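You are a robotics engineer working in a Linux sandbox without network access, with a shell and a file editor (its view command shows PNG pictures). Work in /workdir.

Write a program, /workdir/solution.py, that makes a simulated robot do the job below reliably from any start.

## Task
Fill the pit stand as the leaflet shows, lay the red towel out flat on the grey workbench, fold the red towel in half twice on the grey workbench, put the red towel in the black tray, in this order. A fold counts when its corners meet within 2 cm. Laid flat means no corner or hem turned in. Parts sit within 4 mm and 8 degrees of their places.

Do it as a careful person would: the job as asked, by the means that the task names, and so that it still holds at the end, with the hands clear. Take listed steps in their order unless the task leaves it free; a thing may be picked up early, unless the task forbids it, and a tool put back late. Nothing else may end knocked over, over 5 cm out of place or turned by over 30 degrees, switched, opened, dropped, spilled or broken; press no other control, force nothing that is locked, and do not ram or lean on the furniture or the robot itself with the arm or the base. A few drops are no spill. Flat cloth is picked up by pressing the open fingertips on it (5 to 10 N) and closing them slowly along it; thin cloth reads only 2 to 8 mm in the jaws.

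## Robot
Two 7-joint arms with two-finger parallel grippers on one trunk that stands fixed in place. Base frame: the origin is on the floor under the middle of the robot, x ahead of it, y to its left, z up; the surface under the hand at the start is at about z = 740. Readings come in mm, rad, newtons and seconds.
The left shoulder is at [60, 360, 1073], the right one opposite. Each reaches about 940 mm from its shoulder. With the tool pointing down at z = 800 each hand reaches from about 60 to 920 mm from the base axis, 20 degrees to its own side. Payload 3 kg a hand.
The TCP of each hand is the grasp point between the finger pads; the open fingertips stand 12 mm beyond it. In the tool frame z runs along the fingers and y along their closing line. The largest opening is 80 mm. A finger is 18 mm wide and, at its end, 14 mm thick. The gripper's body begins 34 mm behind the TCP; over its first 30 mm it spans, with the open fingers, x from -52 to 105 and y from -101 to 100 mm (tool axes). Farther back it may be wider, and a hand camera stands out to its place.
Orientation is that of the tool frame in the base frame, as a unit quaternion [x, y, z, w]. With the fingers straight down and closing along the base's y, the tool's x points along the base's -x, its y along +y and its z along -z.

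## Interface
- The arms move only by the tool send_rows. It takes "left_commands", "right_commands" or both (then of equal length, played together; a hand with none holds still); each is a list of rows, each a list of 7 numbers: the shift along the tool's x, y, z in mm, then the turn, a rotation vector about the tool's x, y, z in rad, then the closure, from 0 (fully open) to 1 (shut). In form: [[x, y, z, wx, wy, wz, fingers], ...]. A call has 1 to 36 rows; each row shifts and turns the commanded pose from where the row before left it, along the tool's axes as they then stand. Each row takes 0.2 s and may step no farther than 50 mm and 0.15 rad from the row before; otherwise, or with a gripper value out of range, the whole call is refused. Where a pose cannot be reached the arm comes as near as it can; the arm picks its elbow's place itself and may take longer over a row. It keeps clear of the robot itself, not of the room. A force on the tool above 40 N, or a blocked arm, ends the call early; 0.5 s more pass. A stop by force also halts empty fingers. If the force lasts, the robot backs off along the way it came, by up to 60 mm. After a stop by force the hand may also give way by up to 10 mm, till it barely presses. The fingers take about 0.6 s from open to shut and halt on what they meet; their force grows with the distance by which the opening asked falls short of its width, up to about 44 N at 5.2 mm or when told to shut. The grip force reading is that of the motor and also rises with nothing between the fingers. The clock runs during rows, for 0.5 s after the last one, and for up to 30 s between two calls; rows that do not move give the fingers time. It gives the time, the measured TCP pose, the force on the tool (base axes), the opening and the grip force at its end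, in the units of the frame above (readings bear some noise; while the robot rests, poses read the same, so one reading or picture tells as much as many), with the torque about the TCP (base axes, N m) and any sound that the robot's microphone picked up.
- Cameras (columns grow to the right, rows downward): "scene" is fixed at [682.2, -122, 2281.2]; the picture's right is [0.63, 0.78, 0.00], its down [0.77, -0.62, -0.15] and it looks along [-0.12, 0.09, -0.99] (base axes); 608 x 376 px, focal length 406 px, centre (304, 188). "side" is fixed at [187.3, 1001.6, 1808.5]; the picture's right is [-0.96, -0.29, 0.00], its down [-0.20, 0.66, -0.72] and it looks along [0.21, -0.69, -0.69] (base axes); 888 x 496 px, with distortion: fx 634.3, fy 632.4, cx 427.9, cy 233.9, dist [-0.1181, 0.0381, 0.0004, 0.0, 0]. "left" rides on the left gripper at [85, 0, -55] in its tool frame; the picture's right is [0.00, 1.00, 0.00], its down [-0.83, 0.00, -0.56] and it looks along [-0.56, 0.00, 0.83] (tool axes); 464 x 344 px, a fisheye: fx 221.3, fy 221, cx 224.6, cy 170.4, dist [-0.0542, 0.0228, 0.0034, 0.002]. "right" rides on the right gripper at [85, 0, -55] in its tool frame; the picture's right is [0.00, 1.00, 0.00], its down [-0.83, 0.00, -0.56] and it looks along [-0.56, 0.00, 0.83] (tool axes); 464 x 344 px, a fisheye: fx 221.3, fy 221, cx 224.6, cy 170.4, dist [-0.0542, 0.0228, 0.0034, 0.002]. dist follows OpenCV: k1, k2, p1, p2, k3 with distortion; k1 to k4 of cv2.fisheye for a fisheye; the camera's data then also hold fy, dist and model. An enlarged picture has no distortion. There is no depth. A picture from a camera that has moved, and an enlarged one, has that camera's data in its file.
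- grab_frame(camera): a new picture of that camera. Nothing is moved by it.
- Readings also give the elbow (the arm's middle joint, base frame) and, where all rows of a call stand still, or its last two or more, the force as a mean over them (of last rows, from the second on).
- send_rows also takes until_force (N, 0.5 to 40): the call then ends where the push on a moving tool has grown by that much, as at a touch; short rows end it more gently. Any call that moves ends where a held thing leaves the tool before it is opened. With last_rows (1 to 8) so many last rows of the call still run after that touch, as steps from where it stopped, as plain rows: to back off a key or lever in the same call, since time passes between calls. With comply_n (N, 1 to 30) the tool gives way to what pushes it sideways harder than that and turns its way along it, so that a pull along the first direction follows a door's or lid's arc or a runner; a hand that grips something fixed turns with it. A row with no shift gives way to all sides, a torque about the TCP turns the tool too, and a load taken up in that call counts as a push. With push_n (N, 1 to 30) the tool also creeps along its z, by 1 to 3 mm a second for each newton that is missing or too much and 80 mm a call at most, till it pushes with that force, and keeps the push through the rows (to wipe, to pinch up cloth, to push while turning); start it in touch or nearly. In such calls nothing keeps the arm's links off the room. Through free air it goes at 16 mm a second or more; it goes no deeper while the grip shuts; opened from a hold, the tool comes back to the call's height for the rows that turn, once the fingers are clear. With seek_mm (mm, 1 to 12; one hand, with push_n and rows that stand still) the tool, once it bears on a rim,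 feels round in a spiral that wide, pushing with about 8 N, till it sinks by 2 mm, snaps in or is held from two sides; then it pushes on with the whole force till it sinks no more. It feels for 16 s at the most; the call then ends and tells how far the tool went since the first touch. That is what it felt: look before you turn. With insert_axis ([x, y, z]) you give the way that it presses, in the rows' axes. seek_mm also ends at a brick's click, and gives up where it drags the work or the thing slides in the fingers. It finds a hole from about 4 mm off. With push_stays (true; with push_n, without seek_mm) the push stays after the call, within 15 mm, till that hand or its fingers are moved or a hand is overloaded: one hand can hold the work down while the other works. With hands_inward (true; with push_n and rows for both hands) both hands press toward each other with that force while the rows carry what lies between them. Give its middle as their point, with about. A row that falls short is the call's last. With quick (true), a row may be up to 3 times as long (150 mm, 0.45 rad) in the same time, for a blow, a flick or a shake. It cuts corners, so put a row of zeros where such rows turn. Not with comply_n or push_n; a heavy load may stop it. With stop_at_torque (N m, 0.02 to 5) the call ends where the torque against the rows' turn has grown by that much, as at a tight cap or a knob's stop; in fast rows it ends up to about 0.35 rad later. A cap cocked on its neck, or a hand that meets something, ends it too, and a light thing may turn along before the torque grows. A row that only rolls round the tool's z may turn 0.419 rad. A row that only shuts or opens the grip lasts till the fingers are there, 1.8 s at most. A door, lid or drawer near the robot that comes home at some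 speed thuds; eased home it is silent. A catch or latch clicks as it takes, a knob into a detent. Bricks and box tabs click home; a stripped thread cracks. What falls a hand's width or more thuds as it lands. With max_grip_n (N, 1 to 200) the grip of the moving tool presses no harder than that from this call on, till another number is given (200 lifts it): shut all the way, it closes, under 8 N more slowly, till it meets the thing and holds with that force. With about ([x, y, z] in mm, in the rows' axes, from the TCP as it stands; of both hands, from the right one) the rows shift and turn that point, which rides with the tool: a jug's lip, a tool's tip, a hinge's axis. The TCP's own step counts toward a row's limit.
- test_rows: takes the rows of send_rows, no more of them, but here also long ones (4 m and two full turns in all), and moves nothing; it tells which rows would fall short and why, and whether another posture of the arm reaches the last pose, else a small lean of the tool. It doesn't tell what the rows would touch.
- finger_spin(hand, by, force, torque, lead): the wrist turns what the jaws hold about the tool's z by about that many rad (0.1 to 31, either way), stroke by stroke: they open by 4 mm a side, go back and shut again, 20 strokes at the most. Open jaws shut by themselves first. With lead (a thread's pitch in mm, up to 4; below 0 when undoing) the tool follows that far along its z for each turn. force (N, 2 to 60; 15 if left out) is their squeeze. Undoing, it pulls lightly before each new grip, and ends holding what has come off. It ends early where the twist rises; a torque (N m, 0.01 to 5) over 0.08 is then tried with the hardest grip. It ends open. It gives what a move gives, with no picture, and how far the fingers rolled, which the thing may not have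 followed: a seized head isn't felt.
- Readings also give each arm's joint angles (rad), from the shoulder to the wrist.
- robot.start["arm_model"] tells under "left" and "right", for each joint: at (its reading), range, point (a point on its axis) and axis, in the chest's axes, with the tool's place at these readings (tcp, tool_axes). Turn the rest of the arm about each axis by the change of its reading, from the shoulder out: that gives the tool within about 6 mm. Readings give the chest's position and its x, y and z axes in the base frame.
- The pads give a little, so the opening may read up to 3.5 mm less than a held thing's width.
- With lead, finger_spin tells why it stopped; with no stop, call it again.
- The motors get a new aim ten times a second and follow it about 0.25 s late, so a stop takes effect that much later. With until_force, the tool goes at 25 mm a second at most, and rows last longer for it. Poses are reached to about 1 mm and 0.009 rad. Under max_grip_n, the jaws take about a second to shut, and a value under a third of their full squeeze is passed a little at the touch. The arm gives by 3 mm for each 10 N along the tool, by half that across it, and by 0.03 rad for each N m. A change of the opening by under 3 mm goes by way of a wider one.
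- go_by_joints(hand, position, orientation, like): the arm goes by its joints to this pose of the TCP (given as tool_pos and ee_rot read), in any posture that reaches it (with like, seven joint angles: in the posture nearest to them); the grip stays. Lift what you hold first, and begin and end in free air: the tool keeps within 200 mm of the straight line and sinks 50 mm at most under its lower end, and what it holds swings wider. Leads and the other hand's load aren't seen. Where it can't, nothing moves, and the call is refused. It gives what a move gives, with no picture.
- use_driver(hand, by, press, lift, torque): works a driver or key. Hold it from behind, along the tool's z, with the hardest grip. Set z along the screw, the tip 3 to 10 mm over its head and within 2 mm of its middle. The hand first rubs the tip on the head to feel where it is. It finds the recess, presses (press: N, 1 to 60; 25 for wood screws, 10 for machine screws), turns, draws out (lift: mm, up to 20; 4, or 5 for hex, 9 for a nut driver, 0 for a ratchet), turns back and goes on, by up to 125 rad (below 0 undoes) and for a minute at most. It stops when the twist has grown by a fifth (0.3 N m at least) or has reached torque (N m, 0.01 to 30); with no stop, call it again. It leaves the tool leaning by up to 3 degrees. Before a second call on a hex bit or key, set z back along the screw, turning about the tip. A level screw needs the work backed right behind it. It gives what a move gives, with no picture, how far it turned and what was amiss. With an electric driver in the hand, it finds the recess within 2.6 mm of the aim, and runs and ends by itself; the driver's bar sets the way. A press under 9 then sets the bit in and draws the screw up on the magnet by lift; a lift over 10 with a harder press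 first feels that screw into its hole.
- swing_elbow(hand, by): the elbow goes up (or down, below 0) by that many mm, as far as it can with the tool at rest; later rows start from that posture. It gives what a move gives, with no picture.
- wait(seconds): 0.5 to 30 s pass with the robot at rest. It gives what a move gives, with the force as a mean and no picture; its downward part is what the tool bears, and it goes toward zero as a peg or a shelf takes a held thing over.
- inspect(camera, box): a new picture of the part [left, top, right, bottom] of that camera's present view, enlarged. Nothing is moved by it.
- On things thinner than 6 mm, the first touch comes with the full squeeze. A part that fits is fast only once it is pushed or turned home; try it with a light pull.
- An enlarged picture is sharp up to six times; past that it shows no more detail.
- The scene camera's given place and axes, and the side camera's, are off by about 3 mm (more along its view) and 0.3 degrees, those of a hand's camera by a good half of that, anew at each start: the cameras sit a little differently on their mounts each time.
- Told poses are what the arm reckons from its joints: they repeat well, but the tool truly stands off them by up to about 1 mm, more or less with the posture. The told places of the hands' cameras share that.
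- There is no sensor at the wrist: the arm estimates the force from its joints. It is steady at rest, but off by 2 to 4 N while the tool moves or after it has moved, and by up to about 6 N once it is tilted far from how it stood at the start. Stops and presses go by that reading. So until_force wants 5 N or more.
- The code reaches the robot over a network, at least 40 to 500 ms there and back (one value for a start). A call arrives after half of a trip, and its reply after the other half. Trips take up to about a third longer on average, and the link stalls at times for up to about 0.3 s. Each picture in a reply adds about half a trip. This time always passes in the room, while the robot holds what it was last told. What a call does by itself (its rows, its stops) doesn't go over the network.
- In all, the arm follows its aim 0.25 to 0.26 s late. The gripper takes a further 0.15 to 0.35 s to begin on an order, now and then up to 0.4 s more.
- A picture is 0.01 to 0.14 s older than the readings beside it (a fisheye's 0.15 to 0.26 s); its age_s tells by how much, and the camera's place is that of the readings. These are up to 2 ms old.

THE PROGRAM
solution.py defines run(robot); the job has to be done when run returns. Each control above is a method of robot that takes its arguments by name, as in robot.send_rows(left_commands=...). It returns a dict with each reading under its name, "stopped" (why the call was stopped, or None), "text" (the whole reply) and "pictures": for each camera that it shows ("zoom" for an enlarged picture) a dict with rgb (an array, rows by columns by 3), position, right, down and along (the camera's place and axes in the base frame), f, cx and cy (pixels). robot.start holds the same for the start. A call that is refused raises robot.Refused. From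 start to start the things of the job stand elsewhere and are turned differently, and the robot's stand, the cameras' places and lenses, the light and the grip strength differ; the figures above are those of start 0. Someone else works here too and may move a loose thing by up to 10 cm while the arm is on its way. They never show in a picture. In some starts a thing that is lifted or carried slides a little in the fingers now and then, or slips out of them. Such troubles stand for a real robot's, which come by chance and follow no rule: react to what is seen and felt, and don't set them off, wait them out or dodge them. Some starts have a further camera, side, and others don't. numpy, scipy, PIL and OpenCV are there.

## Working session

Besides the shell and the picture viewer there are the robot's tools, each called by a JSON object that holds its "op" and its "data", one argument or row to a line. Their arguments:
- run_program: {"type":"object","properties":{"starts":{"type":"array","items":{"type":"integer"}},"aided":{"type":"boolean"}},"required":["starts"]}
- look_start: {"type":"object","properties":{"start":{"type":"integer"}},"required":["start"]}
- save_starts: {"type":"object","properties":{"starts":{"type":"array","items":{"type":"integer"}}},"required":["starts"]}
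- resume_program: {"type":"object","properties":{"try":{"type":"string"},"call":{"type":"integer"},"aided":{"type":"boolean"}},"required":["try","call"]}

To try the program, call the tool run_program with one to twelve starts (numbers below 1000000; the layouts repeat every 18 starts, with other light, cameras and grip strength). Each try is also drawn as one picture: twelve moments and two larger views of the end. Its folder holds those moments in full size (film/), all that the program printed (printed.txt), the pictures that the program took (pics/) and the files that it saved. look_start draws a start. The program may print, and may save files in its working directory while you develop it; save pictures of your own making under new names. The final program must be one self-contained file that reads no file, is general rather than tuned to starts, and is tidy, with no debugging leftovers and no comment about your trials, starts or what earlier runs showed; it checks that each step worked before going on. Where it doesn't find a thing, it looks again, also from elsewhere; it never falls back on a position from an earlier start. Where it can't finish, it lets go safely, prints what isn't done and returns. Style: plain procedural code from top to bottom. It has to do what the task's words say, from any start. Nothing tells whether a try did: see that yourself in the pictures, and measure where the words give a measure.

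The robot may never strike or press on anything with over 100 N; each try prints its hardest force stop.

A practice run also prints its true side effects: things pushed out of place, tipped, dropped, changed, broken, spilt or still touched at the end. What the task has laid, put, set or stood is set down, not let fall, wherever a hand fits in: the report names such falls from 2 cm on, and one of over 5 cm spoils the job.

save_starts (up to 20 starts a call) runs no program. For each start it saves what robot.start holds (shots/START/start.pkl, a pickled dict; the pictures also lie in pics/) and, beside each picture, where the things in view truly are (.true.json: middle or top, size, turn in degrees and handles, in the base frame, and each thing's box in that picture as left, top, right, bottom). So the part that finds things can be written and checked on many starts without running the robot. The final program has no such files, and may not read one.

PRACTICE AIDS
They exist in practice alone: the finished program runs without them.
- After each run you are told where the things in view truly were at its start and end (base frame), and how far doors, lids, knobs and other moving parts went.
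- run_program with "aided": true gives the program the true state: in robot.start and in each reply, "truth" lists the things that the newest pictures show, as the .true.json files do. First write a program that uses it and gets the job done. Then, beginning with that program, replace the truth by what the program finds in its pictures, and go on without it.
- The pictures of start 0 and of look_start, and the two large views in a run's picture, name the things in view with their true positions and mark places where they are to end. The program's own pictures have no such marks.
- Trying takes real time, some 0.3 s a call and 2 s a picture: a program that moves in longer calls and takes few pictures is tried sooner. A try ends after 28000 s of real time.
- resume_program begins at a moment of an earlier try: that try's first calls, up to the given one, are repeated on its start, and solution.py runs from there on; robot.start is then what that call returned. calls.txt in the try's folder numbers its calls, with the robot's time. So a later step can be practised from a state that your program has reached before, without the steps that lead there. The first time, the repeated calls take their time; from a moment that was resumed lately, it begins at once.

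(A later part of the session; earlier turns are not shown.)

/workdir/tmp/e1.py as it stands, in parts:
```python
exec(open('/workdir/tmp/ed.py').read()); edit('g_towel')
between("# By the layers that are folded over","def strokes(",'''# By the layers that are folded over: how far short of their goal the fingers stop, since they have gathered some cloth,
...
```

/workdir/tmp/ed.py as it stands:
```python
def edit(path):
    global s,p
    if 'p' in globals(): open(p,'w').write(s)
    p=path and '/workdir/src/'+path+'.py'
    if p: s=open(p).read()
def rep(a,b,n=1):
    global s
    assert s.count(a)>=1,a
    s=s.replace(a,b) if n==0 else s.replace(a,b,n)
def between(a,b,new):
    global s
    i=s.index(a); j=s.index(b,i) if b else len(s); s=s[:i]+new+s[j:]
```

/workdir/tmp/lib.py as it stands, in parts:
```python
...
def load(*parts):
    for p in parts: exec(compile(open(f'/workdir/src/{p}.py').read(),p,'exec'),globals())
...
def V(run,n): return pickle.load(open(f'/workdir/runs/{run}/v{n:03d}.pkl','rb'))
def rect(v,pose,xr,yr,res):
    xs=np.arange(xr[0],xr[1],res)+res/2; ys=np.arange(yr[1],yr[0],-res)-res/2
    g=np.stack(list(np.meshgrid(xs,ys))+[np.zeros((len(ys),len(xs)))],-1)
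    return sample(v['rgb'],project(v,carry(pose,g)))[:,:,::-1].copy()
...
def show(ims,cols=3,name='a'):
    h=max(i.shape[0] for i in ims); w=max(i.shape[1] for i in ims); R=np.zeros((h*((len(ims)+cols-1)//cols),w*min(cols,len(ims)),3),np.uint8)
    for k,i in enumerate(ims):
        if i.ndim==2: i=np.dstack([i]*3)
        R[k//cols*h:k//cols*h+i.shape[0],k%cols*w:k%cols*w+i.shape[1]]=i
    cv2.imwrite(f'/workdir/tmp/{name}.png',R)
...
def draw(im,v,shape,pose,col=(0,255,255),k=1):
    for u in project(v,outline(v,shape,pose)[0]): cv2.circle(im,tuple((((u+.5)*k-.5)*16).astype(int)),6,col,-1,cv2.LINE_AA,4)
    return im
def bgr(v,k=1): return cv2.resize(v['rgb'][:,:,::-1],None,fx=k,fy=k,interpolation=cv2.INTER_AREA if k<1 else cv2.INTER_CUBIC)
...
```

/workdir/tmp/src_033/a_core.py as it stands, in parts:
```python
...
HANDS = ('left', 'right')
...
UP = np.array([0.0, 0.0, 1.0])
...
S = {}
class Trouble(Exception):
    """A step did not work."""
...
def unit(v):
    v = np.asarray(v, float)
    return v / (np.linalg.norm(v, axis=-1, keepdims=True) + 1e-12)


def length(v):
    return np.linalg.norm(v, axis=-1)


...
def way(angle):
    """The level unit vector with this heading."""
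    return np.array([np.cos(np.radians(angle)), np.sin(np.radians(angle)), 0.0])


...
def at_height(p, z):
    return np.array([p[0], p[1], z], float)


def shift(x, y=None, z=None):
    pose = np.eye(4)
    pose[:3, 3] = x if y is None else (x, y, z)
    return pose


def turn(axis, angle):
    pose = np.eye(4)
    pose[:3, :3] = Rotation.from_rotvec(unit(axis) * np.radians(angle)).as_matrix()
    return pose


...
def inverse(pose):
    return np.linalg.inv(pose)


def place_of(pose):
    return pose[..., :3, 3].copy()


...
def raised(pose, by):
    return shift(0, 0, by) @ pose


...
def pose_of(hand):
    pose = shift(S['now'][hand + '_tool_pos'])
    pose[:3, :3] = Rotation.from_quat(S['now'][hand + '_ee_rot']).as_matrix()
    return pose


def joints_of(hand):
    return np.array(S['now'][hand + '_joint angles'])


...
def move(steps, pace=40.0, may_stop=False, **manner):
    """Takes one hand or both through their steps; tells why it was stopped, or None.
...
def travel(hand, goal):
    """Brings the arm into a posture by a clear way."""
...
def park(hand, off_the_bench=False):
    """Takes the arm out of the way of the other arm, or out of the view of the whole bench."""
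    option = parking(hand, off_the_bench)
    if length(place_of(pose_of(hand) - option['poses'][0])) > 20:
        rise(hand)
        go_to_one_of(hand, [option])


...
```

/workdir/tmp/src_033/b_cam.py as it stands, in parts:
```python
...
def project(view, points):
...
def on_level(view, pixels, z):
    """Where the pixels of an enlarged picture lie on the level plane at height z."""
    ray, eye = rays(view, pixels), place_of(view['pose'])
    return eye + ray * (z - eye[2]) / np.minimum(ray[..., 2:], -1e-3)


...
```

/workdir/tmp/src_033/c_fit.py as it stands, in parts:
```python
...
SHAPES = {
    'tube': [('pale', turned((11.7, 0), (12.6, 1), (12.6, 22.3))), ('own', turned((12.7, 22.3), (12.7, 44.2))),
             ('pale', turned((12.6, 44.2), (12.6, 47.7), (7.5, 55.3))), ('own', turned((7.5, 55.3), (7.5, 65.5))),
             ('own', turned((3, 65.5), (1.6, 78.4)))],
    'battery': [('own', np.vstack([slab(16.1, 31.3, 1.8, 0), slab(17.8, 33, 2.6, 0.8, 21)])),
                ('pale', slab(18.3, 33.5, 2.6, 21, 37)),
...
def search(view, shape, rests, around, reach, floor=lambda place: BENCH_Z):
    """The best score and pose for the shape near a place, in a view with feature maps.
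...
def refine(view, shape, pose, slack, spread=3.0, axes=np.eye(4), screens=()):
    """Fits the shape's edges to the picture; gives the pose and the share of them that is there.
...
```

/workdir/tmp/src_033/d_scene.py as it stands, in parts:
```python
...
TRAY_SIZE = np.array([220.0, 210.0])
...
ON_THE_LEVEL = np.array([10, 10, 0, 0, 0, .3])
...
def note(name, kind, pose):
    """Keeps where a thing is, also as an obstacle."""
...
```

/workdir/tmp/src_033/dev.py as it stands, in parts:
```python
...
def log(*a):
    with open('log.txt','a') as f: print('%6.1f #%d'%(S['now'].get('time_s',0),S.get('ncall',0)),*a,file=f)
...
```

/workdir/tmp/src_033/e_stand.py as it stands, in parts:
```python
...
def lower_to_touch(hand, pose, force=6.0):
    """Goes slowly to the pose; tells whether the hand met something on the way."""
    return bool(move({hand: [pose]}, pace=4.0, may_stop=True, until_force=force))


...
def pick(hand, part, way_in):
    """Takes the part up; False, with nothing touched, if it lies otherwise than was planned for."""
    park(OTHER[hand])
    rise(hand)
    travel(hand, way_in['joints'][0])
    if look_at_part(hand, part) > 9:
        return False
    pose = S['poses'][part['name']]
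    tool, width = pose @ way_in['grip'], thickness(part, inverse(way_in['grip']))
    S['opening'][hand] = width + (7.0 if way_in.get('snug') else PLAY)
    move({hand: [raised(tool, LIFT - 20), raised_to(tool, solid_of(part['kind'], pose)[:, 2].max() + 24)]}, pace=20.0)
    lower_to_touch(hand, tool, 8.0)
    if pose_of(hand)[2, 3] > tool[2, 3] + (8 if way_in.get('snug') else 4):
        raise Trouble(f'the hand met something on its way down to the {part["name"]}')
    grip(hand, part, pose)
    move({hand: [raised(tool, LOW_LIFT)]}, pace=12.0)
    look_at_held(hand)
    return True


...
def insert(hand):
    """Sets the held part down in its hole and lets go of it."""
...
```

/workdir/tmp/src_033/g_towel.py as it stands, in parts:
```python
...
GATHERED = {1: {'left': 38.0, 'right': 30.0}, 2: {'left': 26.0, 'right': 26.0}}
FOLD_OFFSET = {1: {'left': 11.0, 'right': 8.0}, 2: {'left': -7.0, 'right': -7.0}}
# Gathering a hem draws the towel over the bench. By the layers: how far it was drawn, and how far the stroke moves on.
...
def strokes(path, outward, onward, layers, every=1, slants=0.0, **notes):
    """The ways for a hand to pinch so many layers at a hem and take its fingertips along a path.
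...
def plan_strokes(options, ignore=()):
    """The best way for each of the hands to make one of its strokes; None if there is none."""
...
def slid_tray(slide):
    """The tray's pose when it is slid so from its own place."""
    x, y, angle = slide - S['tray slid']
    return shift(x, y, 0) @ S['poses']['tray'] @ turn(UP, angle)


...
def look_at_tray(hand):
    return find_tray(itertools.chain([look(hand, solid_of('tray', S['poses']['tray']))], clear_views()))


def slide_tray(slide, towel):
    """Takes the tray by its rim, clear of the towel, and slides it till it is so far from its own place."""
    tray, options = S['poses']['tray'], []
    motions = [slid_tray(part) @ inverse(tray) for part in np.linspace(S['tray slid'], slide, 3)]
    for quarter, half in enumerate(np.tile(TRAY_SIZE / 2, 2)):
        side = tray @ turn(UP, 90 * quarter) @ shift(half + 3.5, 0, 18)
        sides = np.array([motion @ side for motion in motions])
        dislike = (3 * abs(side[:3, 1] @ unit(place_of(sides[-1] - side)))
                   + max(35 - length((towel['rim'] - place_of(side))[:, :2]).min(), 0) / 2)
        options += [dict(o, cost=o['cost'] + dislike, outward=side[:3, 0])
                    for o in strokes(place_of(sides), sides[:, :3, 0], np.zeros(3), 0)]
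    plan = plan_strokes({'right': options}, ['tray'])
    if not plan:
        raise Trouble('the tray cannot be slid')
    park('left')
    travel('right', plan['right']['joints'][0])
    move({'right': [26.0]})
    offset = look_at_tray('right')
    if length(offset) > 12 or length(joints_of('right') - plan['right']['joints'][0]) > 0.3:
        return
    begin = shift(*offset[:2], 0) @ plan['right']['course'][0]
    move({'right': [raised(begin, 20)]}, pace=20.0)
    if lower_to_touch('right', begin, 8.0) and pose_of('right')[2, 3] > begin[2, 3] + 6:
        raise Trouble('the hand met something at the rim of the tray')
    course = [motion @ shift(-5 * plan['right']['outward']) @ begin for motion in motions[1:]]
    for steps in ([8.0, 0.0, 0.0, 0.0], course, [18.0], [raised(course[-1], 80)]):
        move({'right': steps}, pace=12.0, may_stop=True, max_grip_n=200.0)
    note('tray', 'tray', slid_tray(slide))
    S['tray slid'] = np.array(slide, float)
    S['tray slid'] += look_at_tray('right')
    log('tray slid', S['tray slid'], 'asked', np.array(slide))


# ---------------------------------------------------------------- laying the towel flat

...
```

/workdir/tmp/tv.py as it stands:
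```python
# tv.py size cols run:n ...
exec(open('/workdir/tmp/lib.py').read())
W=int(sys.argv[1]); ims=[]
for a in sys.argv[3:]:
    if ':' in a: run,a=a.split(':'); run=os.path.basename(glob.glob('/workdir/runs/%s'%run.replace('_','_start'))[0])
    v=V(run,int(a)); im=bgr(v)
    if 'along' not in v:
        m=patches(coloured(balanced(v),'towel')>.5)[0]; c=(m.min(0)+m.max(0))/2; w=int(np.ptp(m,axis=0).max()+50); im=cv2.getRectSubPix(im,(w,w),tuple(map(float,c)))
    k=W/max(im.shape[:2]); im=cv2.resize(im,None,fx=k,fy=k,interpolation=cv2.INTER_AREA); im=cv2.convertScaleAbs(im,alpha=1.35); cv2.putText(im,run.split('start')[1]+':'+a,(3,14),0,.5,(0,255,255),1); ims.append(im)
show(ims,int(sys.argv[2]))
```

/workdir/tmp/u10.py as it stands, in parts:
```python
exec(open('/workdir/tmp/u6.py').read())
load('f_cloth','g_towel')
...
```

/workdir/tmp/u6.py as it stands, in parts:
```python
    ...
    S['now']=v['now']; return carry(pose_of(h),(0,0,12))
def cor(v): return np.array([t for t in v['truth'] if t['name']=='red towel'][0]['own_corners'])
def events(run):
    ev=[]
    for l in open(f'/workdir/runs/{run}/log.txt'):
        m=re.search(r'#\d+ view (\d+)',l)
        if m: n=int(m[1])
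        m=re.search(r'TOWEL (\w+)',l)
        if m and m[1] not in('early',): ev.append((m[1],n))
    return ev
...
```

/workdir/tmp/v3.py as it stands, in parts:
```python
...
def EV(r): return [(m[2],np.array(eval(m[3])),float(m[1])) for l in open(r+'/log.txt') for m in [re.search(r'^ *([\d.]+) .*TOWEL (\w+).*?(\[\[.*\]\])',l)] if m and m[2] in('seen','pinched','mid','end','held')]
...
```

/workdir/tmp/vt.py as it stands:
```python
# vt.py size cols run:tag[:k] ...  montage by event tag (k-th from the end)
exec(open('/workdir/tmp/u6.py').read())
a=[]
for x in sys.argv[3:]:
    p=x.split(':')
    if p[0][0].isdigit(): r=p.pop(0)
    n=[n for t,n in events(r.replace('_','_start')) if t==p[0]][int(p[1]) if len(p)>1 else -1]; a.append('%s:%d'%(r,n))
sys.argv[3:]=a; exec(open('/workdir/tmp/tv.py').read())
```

View /workdir/tmp/a.png

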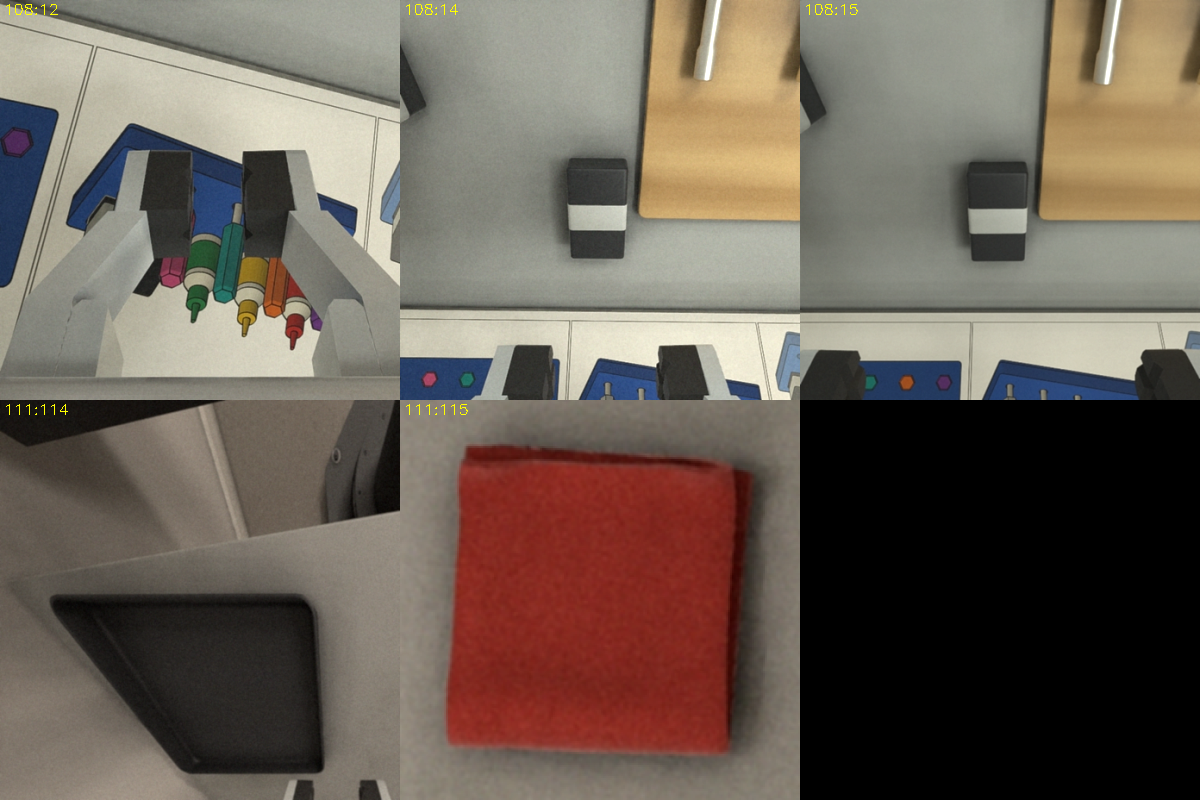

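```bash
cd /workdir && sed -n '/^def refine/,/^def [a-z_]*(.*$/p' src/c_fit.py; grep -n "tray" src/c_fit.py; grep -n "^def " src/c_fit.py; cat tmp/lib.py
```

```text
def refine(view, shape, pose, slack, spread=3.0, axes=np.eye(4), screens=()):
    """Fits the shape's edges to the picture; gives the pose and the share of them that is there.

    The slack tells how freely the pose may shift along and turn about the axes.
    Screens are convex things in front of the shape.
    """
    across, down = slopes(balanced(view), 1.0)
    finest = max(1.2 / pixels_per_mm(view, place_of(pose)), 0.3)
    for width in np.geomspace(max(spread, finest), finest, 6):
        points, normals = outline(view, shape, pose)
        shown = in_picture(view, project(view, points), 4)
        for screen in screens:
            shown &= ~covered(project(view, points), project(view, screen), 1.5 * pixels_per_mm(view, screen[0]))
        if shown.sum() < 12:
            return pose, 0.0
        points, normals = points[shown], normals[shown]
        pivot = shift(points.mean(0) - place_of(axes)) @ axes
        pixels, blur = project(view, points), width * pixels_per_mm(view, points.mean(0))
        offsets = np.linspace(-3, 3, 61) * blur
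        line = pixels[:, None] + offsets[:, None] * normals[:, None]
        edge = length(sample(across, line) * normals[:, :1, None] + sample(down, line) * normals[:, 1:, None]) ** 2
        crest = ndimage.maximum_filter1d(edge, 1 + 2 * int(np.ceil(20 / blur))) + 1e-12
        edge = (edge / crest) ** 3 * crest / (crest + 0.02 ** 2)
        effect = np.column_stack([((project(view, carry(pivot @ nudge(step / 100) @ inverse(pivot), points))
                                    - pixels) * normals).sum(1) * 100 for step in np.diag(slack)])
        amount = np.zeros(6)
        for _ in range(8):
            near = edge * np.exp(-0.5 * ((offsets - (effect @ amount)[:, None]) / blur) ** 2) + 1e-12
            weight = near.max(1)
            amount = np.linalg.solve(effect.T * weight @ effect + 8 * blur ** 2 * np.eye(6),
                                     effect.T * weight @ (near @ offsets / near.sum(1)))
        pose = pivot @ nudge(amount * slack) @ inverse(pivot) @ pose
    return pose, float(weight.mean())


87:    'tray': [('own', slab(220, 210, 18, 0, 30))],
12:def greyish(rgb):
17:def balanced(view):
25:def coloured(image, colour):
34:def patches(mask):
42:def slopes(image, blur):
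51:def ring(radius, z, sides=24):
56:def turned(*profile, sides=24):
60:def slab(width, depth, corner, *heights):
65:def on_leaflet(*corners):
95:def hull_of(pixels):
102:def covered(pixels, corners, margin):
107:def far_to_near(view, shape, pose):
112:def outline(view, shape, pose, spacing=1.5):
128:def pixels_per_mm(view, point):
132:def middle_of(shape):
139:def features(view, colour, point, grain):
151:def template(view, shape, pose):
170:def slide_to_match(view, shape, pose, reach):
183:def search(view, shape, rests, around, reach, floor=lambda place: BENCH_Z):
202:def best_matches(view, shape, colour, poses, grain):
211:def refine(view, shape, pose, slack, spread=3.0, axes=np.eye(4), screens=()):
import pickle,time,json,sys,glob,os
sys.path.insert(0,'/workdir/tmp')
from truth import truth
def load(*parts):
    for p in parts: exec(compile(open(f'/workdir/src/{p}.py').read(),p,'exec'),globals())
load('a_core','b_cam')
np.set_printoptions(precision=2,suppress=True,linewidth=200)
def V(run,n): return pickle.load(open(f'/workdir/runs/{run}/v{n:03d}.pkl','rb'))
def rect(v,pose,xr,yr,res):
    xs=np.arange(xr[0],xr[1],res)+res/2; ys=np.arange(yr[1],yr[0],-res)-res/2
    g=np.stack(list(np.meshgrid(xs,ys))+[np.zeros((len(ys),len(xs)))],-1)
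    return sample(v['rgb'],project(v,carry(pose,g)))[:,:,::-1].copy()
def grid(im,xr,yr,res,step=10):
    for x in range(int(np.ceil(xr[0]/step))*step,int(xr[1])+1,step):
        c=int((x-xr[0])/res); cv2.line(im,(c,0),(c,6),(0,255,255),1); cv2.putText(im,str(x),(c-8,18),0,.33,(0,255,255),1)
        for y in range(int(np.ceil(yr[0]/step))*step,int(yr[1])+1,step): cv2.circle(im,(c,int((yr[1]-y)/res)),1,(0,255,255),-1)
    for y in range(int(np.ceil(yr[0]/step))*step,int(yr[1])+1,step):
        r=int((yr[1]-y)/res); cv2.putText(im,str(y),(0,r+4),0,.33,(0,255,255),1)
    return im
def show(ims,cols=3,name='a'):
    h=max(i.shape[0] for i in ims); w=max(i.shape[1] for i in ims); R=np.zeros((h*((len(ims)+cols-1)//cols),w*min(cols,len(ims)),3),np.uint8)
    for k,i in enumerate(ims):
        if i.ndim==2: i=np.dstack([i]*3)
        R[k//cols*h:k//cols*h+i.shape[0],k%cols*w:k%cols*w+i.shape[1]]=i
    cv2.imwrite(f'/workdir/tmp/{name}.png',R)
load('c_fit')
RUNS=['014_start18']+[os.path.basename(r) for r in sorted(glob.glob('/workdir/runs/015*'))]
class Rb: Refused=KeyError
def begin(run):
    r=Rb(); r.start=pickle.load(open(f'/workdir/runs/{run}/start.pkl','rb')); prepare(r); read_cameras(); return truth(int(run.split('start')[1])%18)
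def draw(im,v,shape,pose,col=(0,255,255),k=1):
    for u in project(v,outline(v,shape,pose)[0]): cv2.circle(im,tuple((((u+.5)*k-.5)*16).astype(int)),6,col,-1,cv2.LINE_AA,4)
    return im
def bgr(v,k=1): return cv2.resize(v['rgb'][:,:,::-1],None,fx=k,fy=k,interpolation=cv2.INTER_AREA if k<1 else cv2.INTER_CUBIC)
os.system('rm -f /workdir/tmp/a.png')
load('d_scene')

def whole(r):
    a,b=V(r,1),V(r,9); v=dict(a); v['rgb']=np.hstack([a['rgb'][:,:720],b['rgb'][50:,250:]]); return v

def true_scene(s):
    r=Rb(); r.start=pickle.load(open(f'/workdir/shots/{s}/start.pkl','rb')); prepare(r); read_cameras(); T=truth(s); list_parts()
    b=np.array([t for t in T if t['name']=='grey workbench'][0]['top'])
    note('bench','bench',shift(b)); note('board','board',shift(b+[-140,250,0])@turn(UP,90))
    lf=[t for t in T if 'leaflet' in t['name']] or [{'centre':b+[160,160,0],'yaw':-90}]
    note('leaflet','leaflet',shift(at_height(lf[0]['centre'],740))@turn(UP,lf[0]['yaw'])@shift(0,-96.5,0))
    t=[t for t in T if t['name']=='pit stand'][0]; note('stand','stand',shift(at_height(t['centre'],740))@turn(UP,t['yaw']))
    t=[t for t in T if t['name']=='towel tray'][0]; note('tray','tray',shift(at_height(t['top'],740))@turn(UP,t['yaw']))
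    left=list(T)
    for p in S['parts']:
        t=[t for t in left if p['kind'] in t['name'] and (p['colour'] in t['name'] or p['kind']=='battery')][0]; left.remove(t)
        R=turn(UP,t['yaw'])
        if t['tilt']>45: R=R@(turn([1,0,0],-90) if t['centre'][2]>750 else turn([0,1,0],90))
        note(p['name'],p['kind'],shift(t['centre'])@R@shift(-middle_of(SHAPES[p['kind']])))
    return T
def put_arm(hand,q):
    P=tool_poses(hand,np.array([q]))[0]; S['now'].update({hand+'_joint angles':list(q),hand+'_tool_pos':P[:3,3],hand+'_ee_rot':Rotation.from_matrix(P[:3,:3]).as_quat()})
def fake_park(hand):
    place = shoulder(hand) + {'left': (130, 330, -60), 'right': (330, 20, -40)}[hand]
    put_arm(hand,ways_to_do(hand,[{'poses':[pointing_down(place,heading(place-shoulder(hand))+180)],'cost':0}],80)[0]['joints'][0])
load('e_stand'); log=lambda *a:None
def cal_from_start():
    global look
    old=look; look=lambda h,p: dict(present_view(h),camera=h)
    for h in HANDS: calibrate(h)
    look=old
def VC(run,n):
    v=V(run,n); S['now'].update(v['now']); return dict(v,pose=camera_pose(v)@shift(S['drift'][v['camera']])) if 'along' in v else v
def fake_look(h,pts):
    w=present_view(h); eye=place_of(w['pose']); v=dict(camera=h,pose=frame(eye,w['pose'][:3,1],np.mean(pts,0)-eye),f=300.,cx=232.,cy=232.)
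    v['rgb']=sample(w['rgb'],project(w,eye+100*rays(v,np.dstack(np.meshgrid(np.arange(464),np.arange(464)))))); return v
def cal_from_start():
    global look
    old=look; look=fake_look
    for h in HANDS: calibrate(h)
    look=old
def VV(run,n):
    v=V(run,n); S['now'].update(v['now']); return v
def true_stand(v):
    t=[t for t in v['truth'] if t['name']=='pit stand'][0]; return shift(at_height(t['centre'],740))@turn(UP,t['yaw'])
```

```bash
cd /workdir && sed -n 51,63p src/c_fit.py; cat > tmp/w1.py <<'E'
exec(open('/workdir/tmp/lib.py').read())
import re
def tray_views(pat):
    for r in sorted(glob.glob('/workdir/runs/'+pat)):
        for l in open(r+'/log.txt'):
            m=re.search(r'view (\d+) (\w+)',l)
            if m: n=int(m[1])
            if 'tray share' in l:
                v=V(os.path.basename(r),n); t=[t for t in v['truth'] or [] if t['name']=='towel tray']
                if t: yield os.path.basename(r)[-3:],n,v,shift(at_height(t[0]['top'],740))@turn(UP,t[0]['yaw'])
if __name__=='__main__':
  ims=[]
  for r,n,v,T in tray_views('033*'):
    if v['camera'] in HANDS:
        p,s=refine(v,SHAPES['tray'],T,ON_THE_LEVEL,5.0); print(r,n,'%.2f'%s,place_of(p-T)[:2].round(0),end=' | ')
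        if length(place_of(p-T))>4 and len(ims)<6 and (r!='111' or n==114): ims.append(draw(cv2.convertScaleAbs(bgr(v,.8),alpha=2),v,SHAPES['tray'],T,k=.8))
  show(ims,3)
E
OMP_NUM_THREADS=1 python3 tmp/w1.py
```

```text
def ring(radius, z, sides=24):
    angles = np.arange(sides) * 2 * np.pi / sides
    return np.column_stack([radius * np.cos(angles), radius * np.sin(angles), np.full(sides, z)])


def turned(*profile, sides=24):
    return np.vstack([ring(radius, z, sides) for radius, z in profile])


def slab(width, depth, corner, *heights):
    points = carry(turn(UP, 11.25), turned(*[(corner, z) for z in heights], sides=16))
    return points + np.sign(points) * (width / 2 - corner, depth / 2 - corner, 0)

109 95 0.89 [-0. -0.] | 109 96 0.74 [2. 0.] | 109 102 0.80 [-1. -1.] | 109 107 0.56 [ 3. -6.] | 109 109 0.76 [ 3. -0.] | 109 110 0.69 [4. 0.] | 109 111 0.80 [ 1. -1.] | 110 18 0.87 [0. 1.] | 110 19 0.72 [3. 0.] | 110 67 0.91 [ 0. -0.] | 110 68 0.69 [1. 2.] | 110 74 0.77 [ 1. -1.] | 110 79 0.78 [ 1. -1.] | 110 81 0.68 [3. 2.] | 110 82 0.70 [3. 1.] | 110 83 0.80 [ 1. -0.] | 111 18 0.88 [-1. -0.] | 111 19 0.90 [-0.  0.] | 111 114 0.86 [-0. -0.] | 111 117 0.87 [-0. -0.] | 111 120 0.88 [-0. -0.] | 111 123 0.87 [-0. -0.] | 111 126 0.87 [-0. -1.] | 111 129 0.87 [-0. -0.] | 111 132 0.89 [ 0. -0.] | 111 135 0.89 [-0. -1.] | 111 138 0.87 [-0. -0.] | 111 141 0.88 [-0. -1.] | 111 144 0.86 [-0. -0.] | 111 147 0.87 [-0. -0.] | 112 24 0.83 [0. 2.] | 112 25 0.59 [5. 2.] | 112 70 0.81 [0. 2.] | 112 71 0.62 [2. 5.] | 112 77 0.68 [1. 4.] | 112 82 0.75 [-1.  0.] | 112 84 0.74 [2. 0.] | 112 85 0.75 [ 2. -3.] | 112 86 0.76 [ 1. -1.] | 113 26 0.81 [-0.  1.] | 113 27 0.84 [-1.  1.] | 113 132 0.78 [-1.  0.] | 113 133 0.87 [0. 1.] | 113 139 0.79 [-0. -2.] | 113 144 0.79 [ 1. -0.] | 113 146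 0.81 [1. 1.] | 113 147 0.81 [-1. -1.] | 113 148 0.82 [-0. -0.] | 114 25 0.77 [ 3. -1.] | 114 26 0.89 [-0. -0.] | 114 114 0.85 [-3. -1.] | 114 115 0.84 [-1. -1.] | 114 121 0.85 [ 2. -2.] | 114 126 0.73 [-2. -4.] | 114 128 0.88 [ 1. -0.] | 114 129 0.80 [ 3. -2.] | 114 130 0.78 [ 1. -3.] | 115 19 0.89 [0. 0.] | 115 20 0.76 [ 3. -0.] | 115 65 0.90 [-0. -0.] | 115 66 0.71 [4. 3.] | 115 72 0.77 [0. 0.] | 115 77 0.78 [ 2. -1.] | 115 79 0.77 [3. 1.] | 115 80 0.80 [ 1. -3.] | 115 81 0.79 [ 2. -1.] | 116 19 0.89 [-0.  1.] | 116 20 0.69 [ 3. -0.] | 116 71 0.86 [-2.  1.] | 116 72 0.77 [-1. -2.] | 116 78 0.83 [-1. -0.] | 116 83 0.80 [ 2. -1.] | 116 85 0.75 [ 5. -0.] | 116 86 0.81 [ 2. -2.] | 116 87 0.84 [ 1. -1.] | 117 19 0.82 [-0.  1.] | 117 20 0.80 [0. 1.] | 117 118 0.86 [-0.  1.] | 117 119 0.90 [-1.  0.] | 117 125 0.70 [-1. -1.] | 117 130 0.72 [ 1. -4.] | 117 132 0.82 [-1.  1.] | 117 133 0.85 [-1.  1.] | 117 134 0.80 [-1. -2.] | 117 137 0.85 [-1. -1.] | 118 31 0.81 [ 0. -0.] | 118 32 0.85 [-0. -0.] | 118 74 0.77 [1. 3.] | 118 75 0.80 [2. 1.] | 118 81 0.83 [-1. -0.] | 118 86 0.81 [ 1. -2.] | 118 88 0.78 [-0. -1.] | 118 89 0.68 [3. 0.] | 118 90 0.80 [-0. -1.] | 119 19 0.89 [-1. -0.] | 119 20 0.65 [ 4. -1.] | 119 134 0.61 [3. 0.] | 119 135 0.78 [-0. -1.] | 119 142 0.79 [ 4. -1.] | 119 150 0.65 [3. 2.] | 119 151 0.82 [0. 1.] | 119 152 0.80 [1. 0.] | 
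```

View /workdir/tmp/a.png

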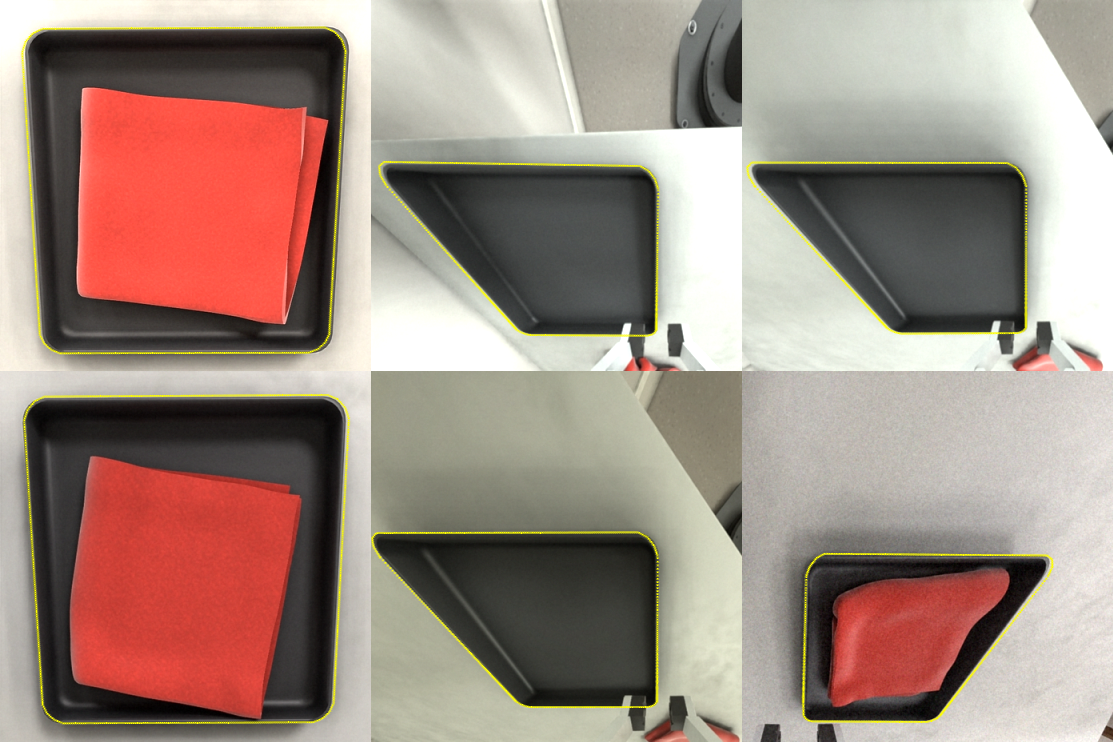

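```bash
cd /workdir && cat > tmp/w2.py <<'E'
__name__='x'
exec(open('/workdir/tmp/w1.py').read())
last=None; ims=[]
for r,n,v,T in tray_views('033*'):
    if v['camera'] not in HANDS and (r,tuple(place_of(T)//8))!=last:
        last=(r,tuple(place_of(T)//8))
        p,s=refine(v,SHAPES['tray'],T,ON_THE_LEVEL,5.0); print(r,n,'%.2f'%s,place_of(p-T)[:2].round(0),end=' | ')
    if r=='111' and n in(114,115,117):
        for d in (0,6,13,-13):
            p,s=refine(v,SHAPES['tray'],shift(0,d,0)@T,ON_THE_LEVEL,5.0); print('\n',r,n,d,'%.2f'%s,place_of(p-T)[:2].round(0),end=' | ')
E
OMP_NUM_THREADS=1 python3 tmp/w2.py; ls runs/033_start111/S*; python3 -c "
import pickle
for n in (411,430): print(pickle.load(open('/workdir/runs/033_start111/S%d.pkl'%n,'rb'))['poses']['tray'][:3,3])"; grep "tray share" runs/033_start111/log.txt | head -16
```

```text
109 37 0.86 [-4. -1.] | 109 97 0.87 [-3. -2.] | 110 17 0.70 [5. 0.] | 110 20 0.65 [ 5. -1.] | 110 69 0.64 [4. 1.] | 111 17 0.82 [ 3. -0.] | 111 20 0.70 [ 5. 12.] | 
 111 114 0 0.86 [-0. -0.] | 
 111 114 6 0.86 [-0. -0.] | 
 111 114 13 0.86 [-0. -0.] | 
 111 114 -13 0.86 [-0. -0.] | 
 111 115 0 0.71 [ 5. 12.] | 
 111 115 6 0.71 [ 5. 12.] | 
 111 115 13 0.71 [ 5. 12.] | 
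 111 115 -13 0.70 [4. 0.] | 
 111 117 0 0.87 [-0. -0.] | 
 111 117 6 0.87 [-0. -0.] | 
 111 117 13 0.87 [-0. -0.] | 
 111 117 -13 0.87 [-0. -0.] | 112 23 0.86 [ 0. -3.] | 112 26 0.85 [ 0. -4.] | 112 72 0.79 [ 1. -3.] | 113 25 0.68 [-2. -2.] | 113 28 0.70 [-3.  1.] | 113 134 0.79 [-1. -2.] | 114 24 0.72 [2. 1.] | 114 27 0.55 [ 1. -2.] | 114 116 0.74 [ 4. -1.] | 115 18 0.77 [-2. -0.] | 115 21 0.75 [-2.  3.] | 115 67 0.74 [-0. -1.] | 116 18 0.69 [-2. -2.] | 116 21 0.72 [-2. -3.] | 116 73 0.74 [-1. -2.] | 117 18 0.78 [-1. -1.] | 117 21 0.51 [-1. -1.] | 117 120 0.67 [-1. -2.] | 117 135 0.72 [-2. -2.] | 118 30 0.70 [0. 1.] | 118 33 0.56 [ 1. -1.] | 118 76 0.78 [-1.  0.] | 119 18 0.63 [-1. -2.] | 119 21 0.61 [-1. -6.] | 119 136 0.72 [-0. -2.] | runs/033_start111/S138.pkl
runs/033_start111/S188.pkl
runs/033_start111/S220.pkl
runs/033_start111/S244.pkl
runs/033_start111/S271.pkl
runs/033_start111/S298.pkl
runs/033_start111/S339.pkl
runs/033_start111/S388.pkl
runs/033_start111/S411.pkl
runs/033_start111/S430.pkl
runs/033_start111/S449.pkl
runs/033_start111/S468.pkl
runs/033_start111/S487.pkl
runs/033_start111/S506.pkl
runs/033_start111/S525.pkl
runs/033_start111/S544.pkl
runs/033_start111/S56.pkl
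runs/033_start111/S563.pkl
runs/033_start111/S582.pkl
runs/033_start111/S601.pkl
runs/033_start111/S620.pkl
runs/033_start111/S75.pkl
runs/033_start111/S99.pkl
[ 395.25554094 -372.79987648  740.        ]
[ 395.37684598 -373.07574235  740.        ]
 114.8 #65 tray share scene 0.8222816737739026 [0.1 0.  0. ]
 127.7 #68 tray share right 0.8764246268748401 [-4.  -0.2  0. ]
 138.8 #75 tray share right 0.9010359496073774 [-1.2  0.5 -0. ]
 143.1 #83 tray share scene 0.7002874030962872 [ 5.4 12.   0. ]
 190.9 #110 tray share scene 0.7014560053724513 [0.  0.1 0. ]
 243.1 #151 tray share scene 0.6958959135717265 [-0.1 -0.   0. ]
 320.2 #200 tray share scene 0.6991625431457593 [0.  0.1 0. ]
 381.9 #228 tray share scene 0.7009519303867304 [-0.  -0.2  0. ]
 445.6 #255 tray share scene 0.7039946848454899 [0.1 0.1 0. ]
 494.7 #282 tray share scene 0.7001034864816414 [-0. -0.  0.]
 542.7 #309 tray share scene 0.70606109929019 [-0.   0.1  0. ]
 605.9 #351 tray share scene 0.7060754930794454 [-0.  -0.3  0. ]
 678.5 #400 tray share scene 0.6873343633413942 [0.  0.1 0. ]
 712.1 #411 tray share right 0.6285303705767213 [ -1.  -12.9   0. ]
 716.1 #419 tray share scene 0.7089202906370625 [ 1.  12.9  0. ]
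 746.2 #430 tray share right 0.6445554194972491 [ -0.9 -13.2   0. ]
```

```bash
cd /workdir && cat > tmp/e.py <<'E'
exec(open('/workdir/tmp/ed.py').read())
edit('e_stand')
rep("tool[2, 3] + (8 if way_in.get('snug') else 4):","tool[2, 3] + 8:")
edit('g_towel')
between("def slide_tray(","# ---------------------------------------------------------------- laying",'''def slide_tray(slide, towel):
    """Takes the tray by its rim, clear of the towel, and slides it till it is so far from its own place."""
    stages = np.linspace(S['tray slid'], slide, 3)
    trays, options = np.array([slid_tray(stage) for stage in stages]), []
    for quarter, half in enumerate(np.tile(TRAY_SIZE / 2, 2)):
        sides = trays @ turn(UP, 90 * quarter) @ shift(half + 3.5, 0, 18)
        dislike = (3 * abs(sides[0, :3, 1] @ unit(place_of(sides[-1] - sides[0])))
                   + max(35 - length((towel['rim'] - place_of(sides[0]))[:, :2]).min(), 0) / 2)
        options += [dict(o, cost=o['cost'] + dislike, outward=way(90 * quarter))
                    for o in strokes(place_of(sides), sides[:, :3, 0], np.zeros(3), 0)]
    plan = plan_strokes({'right': options}, ['tray'])
    if not plan:
        raise Trouble('the tray cannot be slid')
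    park('left')
    travel('right', plan['right']['joints'][0])
    move({'right': [26.0]})
    if length(look_at_tray('right')) > 25 or length(joints_of('right') - plan['right']['joints'][0]) > 0.3:
        return
    on_rim = inverse(trays[0]) @ plan['right']['course'][0]
    begin = S['poses']['tray'] @ on_rim
    move({'right': [raised(begin, 20)]}, pace=20.0)
    if lower_to_touch('right', begin, 8.0) and pose_of('right')[2, 3] > begin[2, 3] + 6:
        raise Trouble('the hand met something at the rim of the tray')
    course = [slid_tray(stage) @ shift(-5 * plan['right']['outward']) @ on_rim for stage in stages[1:]]
    for steps in ([8.0, 0.0, 0.0, 0.0], course, [18.0], [raised(course[-1], 80)]):
        move({'right': steps}, pace=12.0, may_stop=True, max_grip_n=200.0)
    note('tray', 'tray', slid_tray(slide))
    S['tray slid'] = stages[-1]
    S['tray slid'] += look_at_tray('right')
    log('tray slid', S['tray slid'], 'asked', np.array(slide))


''')
rep("{1: {'left': 11.0, 'right': 8.0}","{1: {'left': 11.0, 'right': 3.0}")
edit(None)
E
python3 tmp/e.py; cat tmp/u6.py; cat > tmp/w3.py <<'E'
exec(open('/workdir/tmp/u6.py').read())
def corners_true(v): return np.array([t for t in v['truth'] if t['name']=='red towel'][0]['own_corners'])
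def tops(pat='033*'):
    for r in sorted(glob.glob('/workdir/runs/'+pat)):
        r=os.path.basename(r)
        for t,n in events(r):
            if t.startswith('top_'):
                v=V(r,n); c=corners_true(v); k=2 if np.ptp(c[:,0])<100 else 1
                tray=[x for x in v['truth'] if x['name']=='towel tray']
                if k==2 and tray and length((c.mean(0)-tray[0]['top'])[:2])<150: k=3
                yield r,n,t,k,v,c
if __name__=='__main__':
  ims=[]; last=None
  for r,n,t,k,v,c in tops():
    if k==int(sys.argv[1]) and (last is None or np.abs(c-last).max()>3):
        last=c; m=c.mean(0); P=shift(at_height(m,757)); res=.4
        im=rect(v,P,(-80,30),(-80,30),res); im=cv2.convertScaleAbs(im,alpha=200/np.median(im[150:,:100,2]))
        for j,p in enumerate(c[np.argsort(c[:,2])]):
            q=on_level(v,project(v,p),757)-m; cv2.circle(im,(int((q[0]+80)/res),int((30-q[1])/res)),3,[(255,0,0),(255,255,0),(0,255,0),(0,255,255)][j],1)
        cv2.putText(im,r[-3:]+':%d'%n,(3,270),0,.45,(0,255,255),1); ims.append(im)
  show(ims,4)
E
OMP_NUM_THREADS=1 python3 tmp/w3.py 2
```

```text
exec(open('/workdir/tmp/lib.py').read())
import re
def tip(v,h):
    S['now']=v['now']; return carry(pose_of(h),(0,0,12))
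def cor(v): return np.array([t for t in v['truth'] if t['name']=='red towel'][0]['own_corners'])
def events(run):
    ev=[]
    for l in open(f'/workdir/runs/{run}/log.txt'):
        m=re.search(r'#\d+ view (\d+)',l)
        if m: n=int(m[1])
        m=re.search(r'TOWEL (\w+)',l)
        if m and m[1] not in('early',): ev.append((m[1],n))
    return ev
def runs(*pats): return [os.path.basename(r) for p in pats for r in sorted(glob.glob('/workdir/runs/%s*'%p))]
```

View /workdir/tmp/a.png

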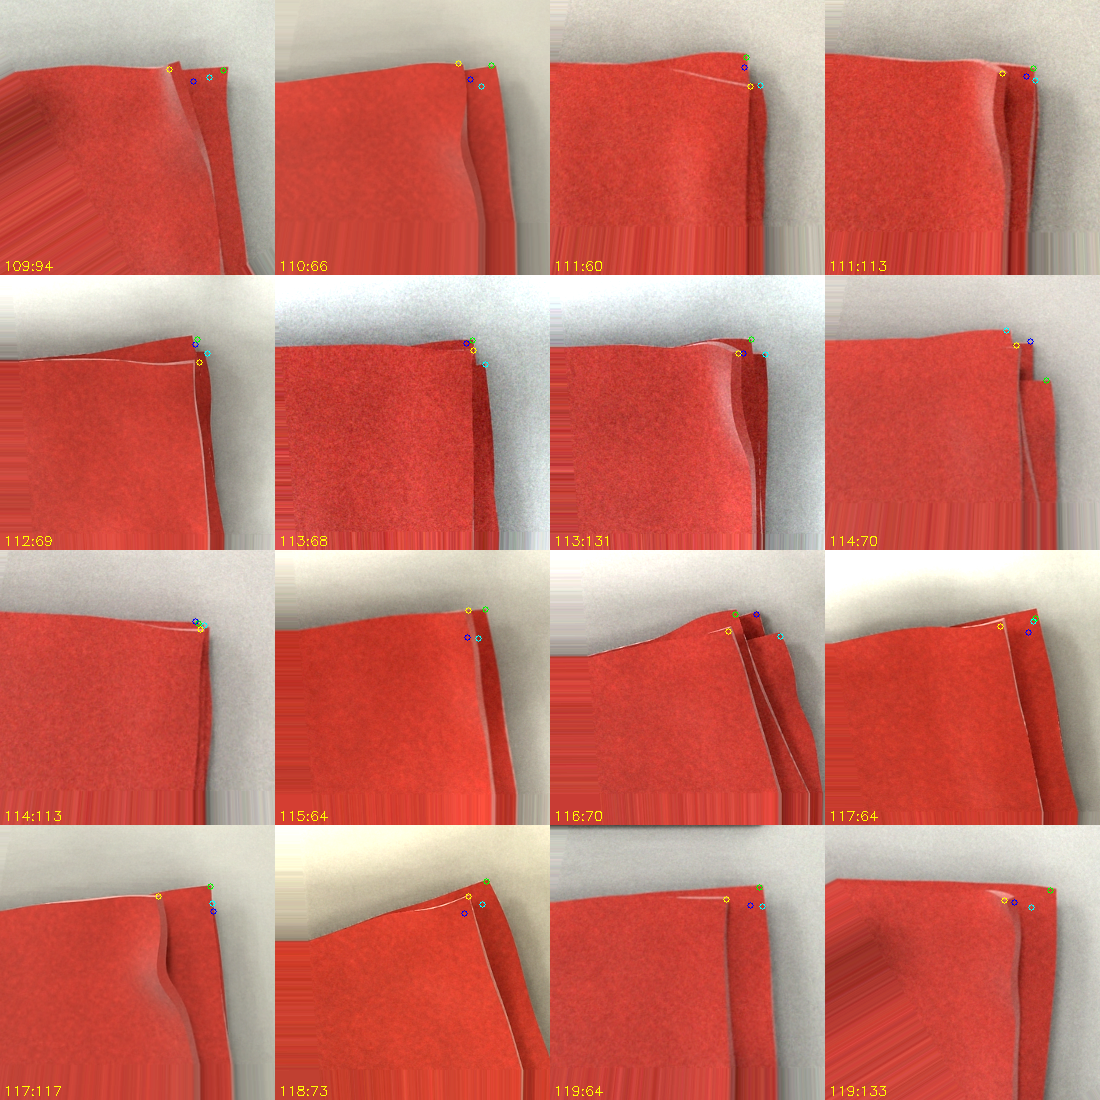

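```bash
cd /workdir && python3 - <<'E'
import sys; sys.path.insert(0,'tmp')
from v3 import *
for r in sorted(glob.glob('runs/033*')):
    L=EV(r)
    for i,(t,c,tm) in enumerate(L):
        if t=='end' and np.ptp(c[:,0])<100: 
            e=L[i+1][1]; o=np.argsort(e[:,2]); print(r[-3:],'end',(c[o[2:]]-c[o[0]]).tolist(),'after',(e[o[2:]]-e[o[0]]).tolist())
E
python3 tmp/vt.py 300 4 033_109:pinched end after_left 033_111:after_left 033_113:after_left 033_117:after_left 033_119:after_left 033_114:after_left
```

```text
109 end [[-29, -10, 43], [-31, 0, 18]] after [[13, 5, 10], [-7, 6, 33]]
110 end [[-30, -2, 41], [-32, -10, 38]] after [[9, 6, 7], [-4, 7, 16]]
111 end [[-20, 6, 31], [-23, -4, 35]] after [[1, 5, 8], [3, -6, 18]]
111 end [[-34, 9, 39], [-37, 1, 20]] after [[3, 4, 14], [-8, 3, 31]]
112 end [[-22, 2, 36], [-24, -11, 39]] after [[1, 2, 11], [2, -7, 22]]
113 end [[-19, 0, 32], [-21, -3, 34]] after [[2, 1, 9], [2, -3, 19]]
113 end [[-28, 9, 33], [-32, -3, 16]] after [[3, 6, 13], [-2, 1, 31]]
114 end [[7, -16, 9], [-31, -8, 37]] after [[7, -16, 7], [-5, -1, 19]]
114 end [[-21, 2, 33], [-24, -4, 37]] after [[1, -1, 11], [2, -3, 20]]
115 end [[-26, 9, 39], [-29, 8, 21]] after [[8, 12, 9], [1, 12, 25]]
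116 end [[-33, -4, 30], [-34, -9, 33]] after [[-9, 0, 6], [-10, -6, 20]]
117 end [[-30, -7, 42], [-32, -9, 38]] after [[3, 6, 11], [-10, 3, 24]]
117 end [[-34, -1, 43], [-34, -7, 23]] after [[-2, 11, 13], [-22, 7, 24]]
118 end [[-17, 2, 38], [-16, -8, 40]] after [[10, 14, 11], [3, 8, 20]]
119 end [[-31, 1, 47], [-32, -9, 41]] after [[4, 8, 10], [-9, 3, 20]]
119 end [[-28, 7, 44], [-29, -1, 18]] after [[16, 5, 8], [-1, 1, 26]]
```

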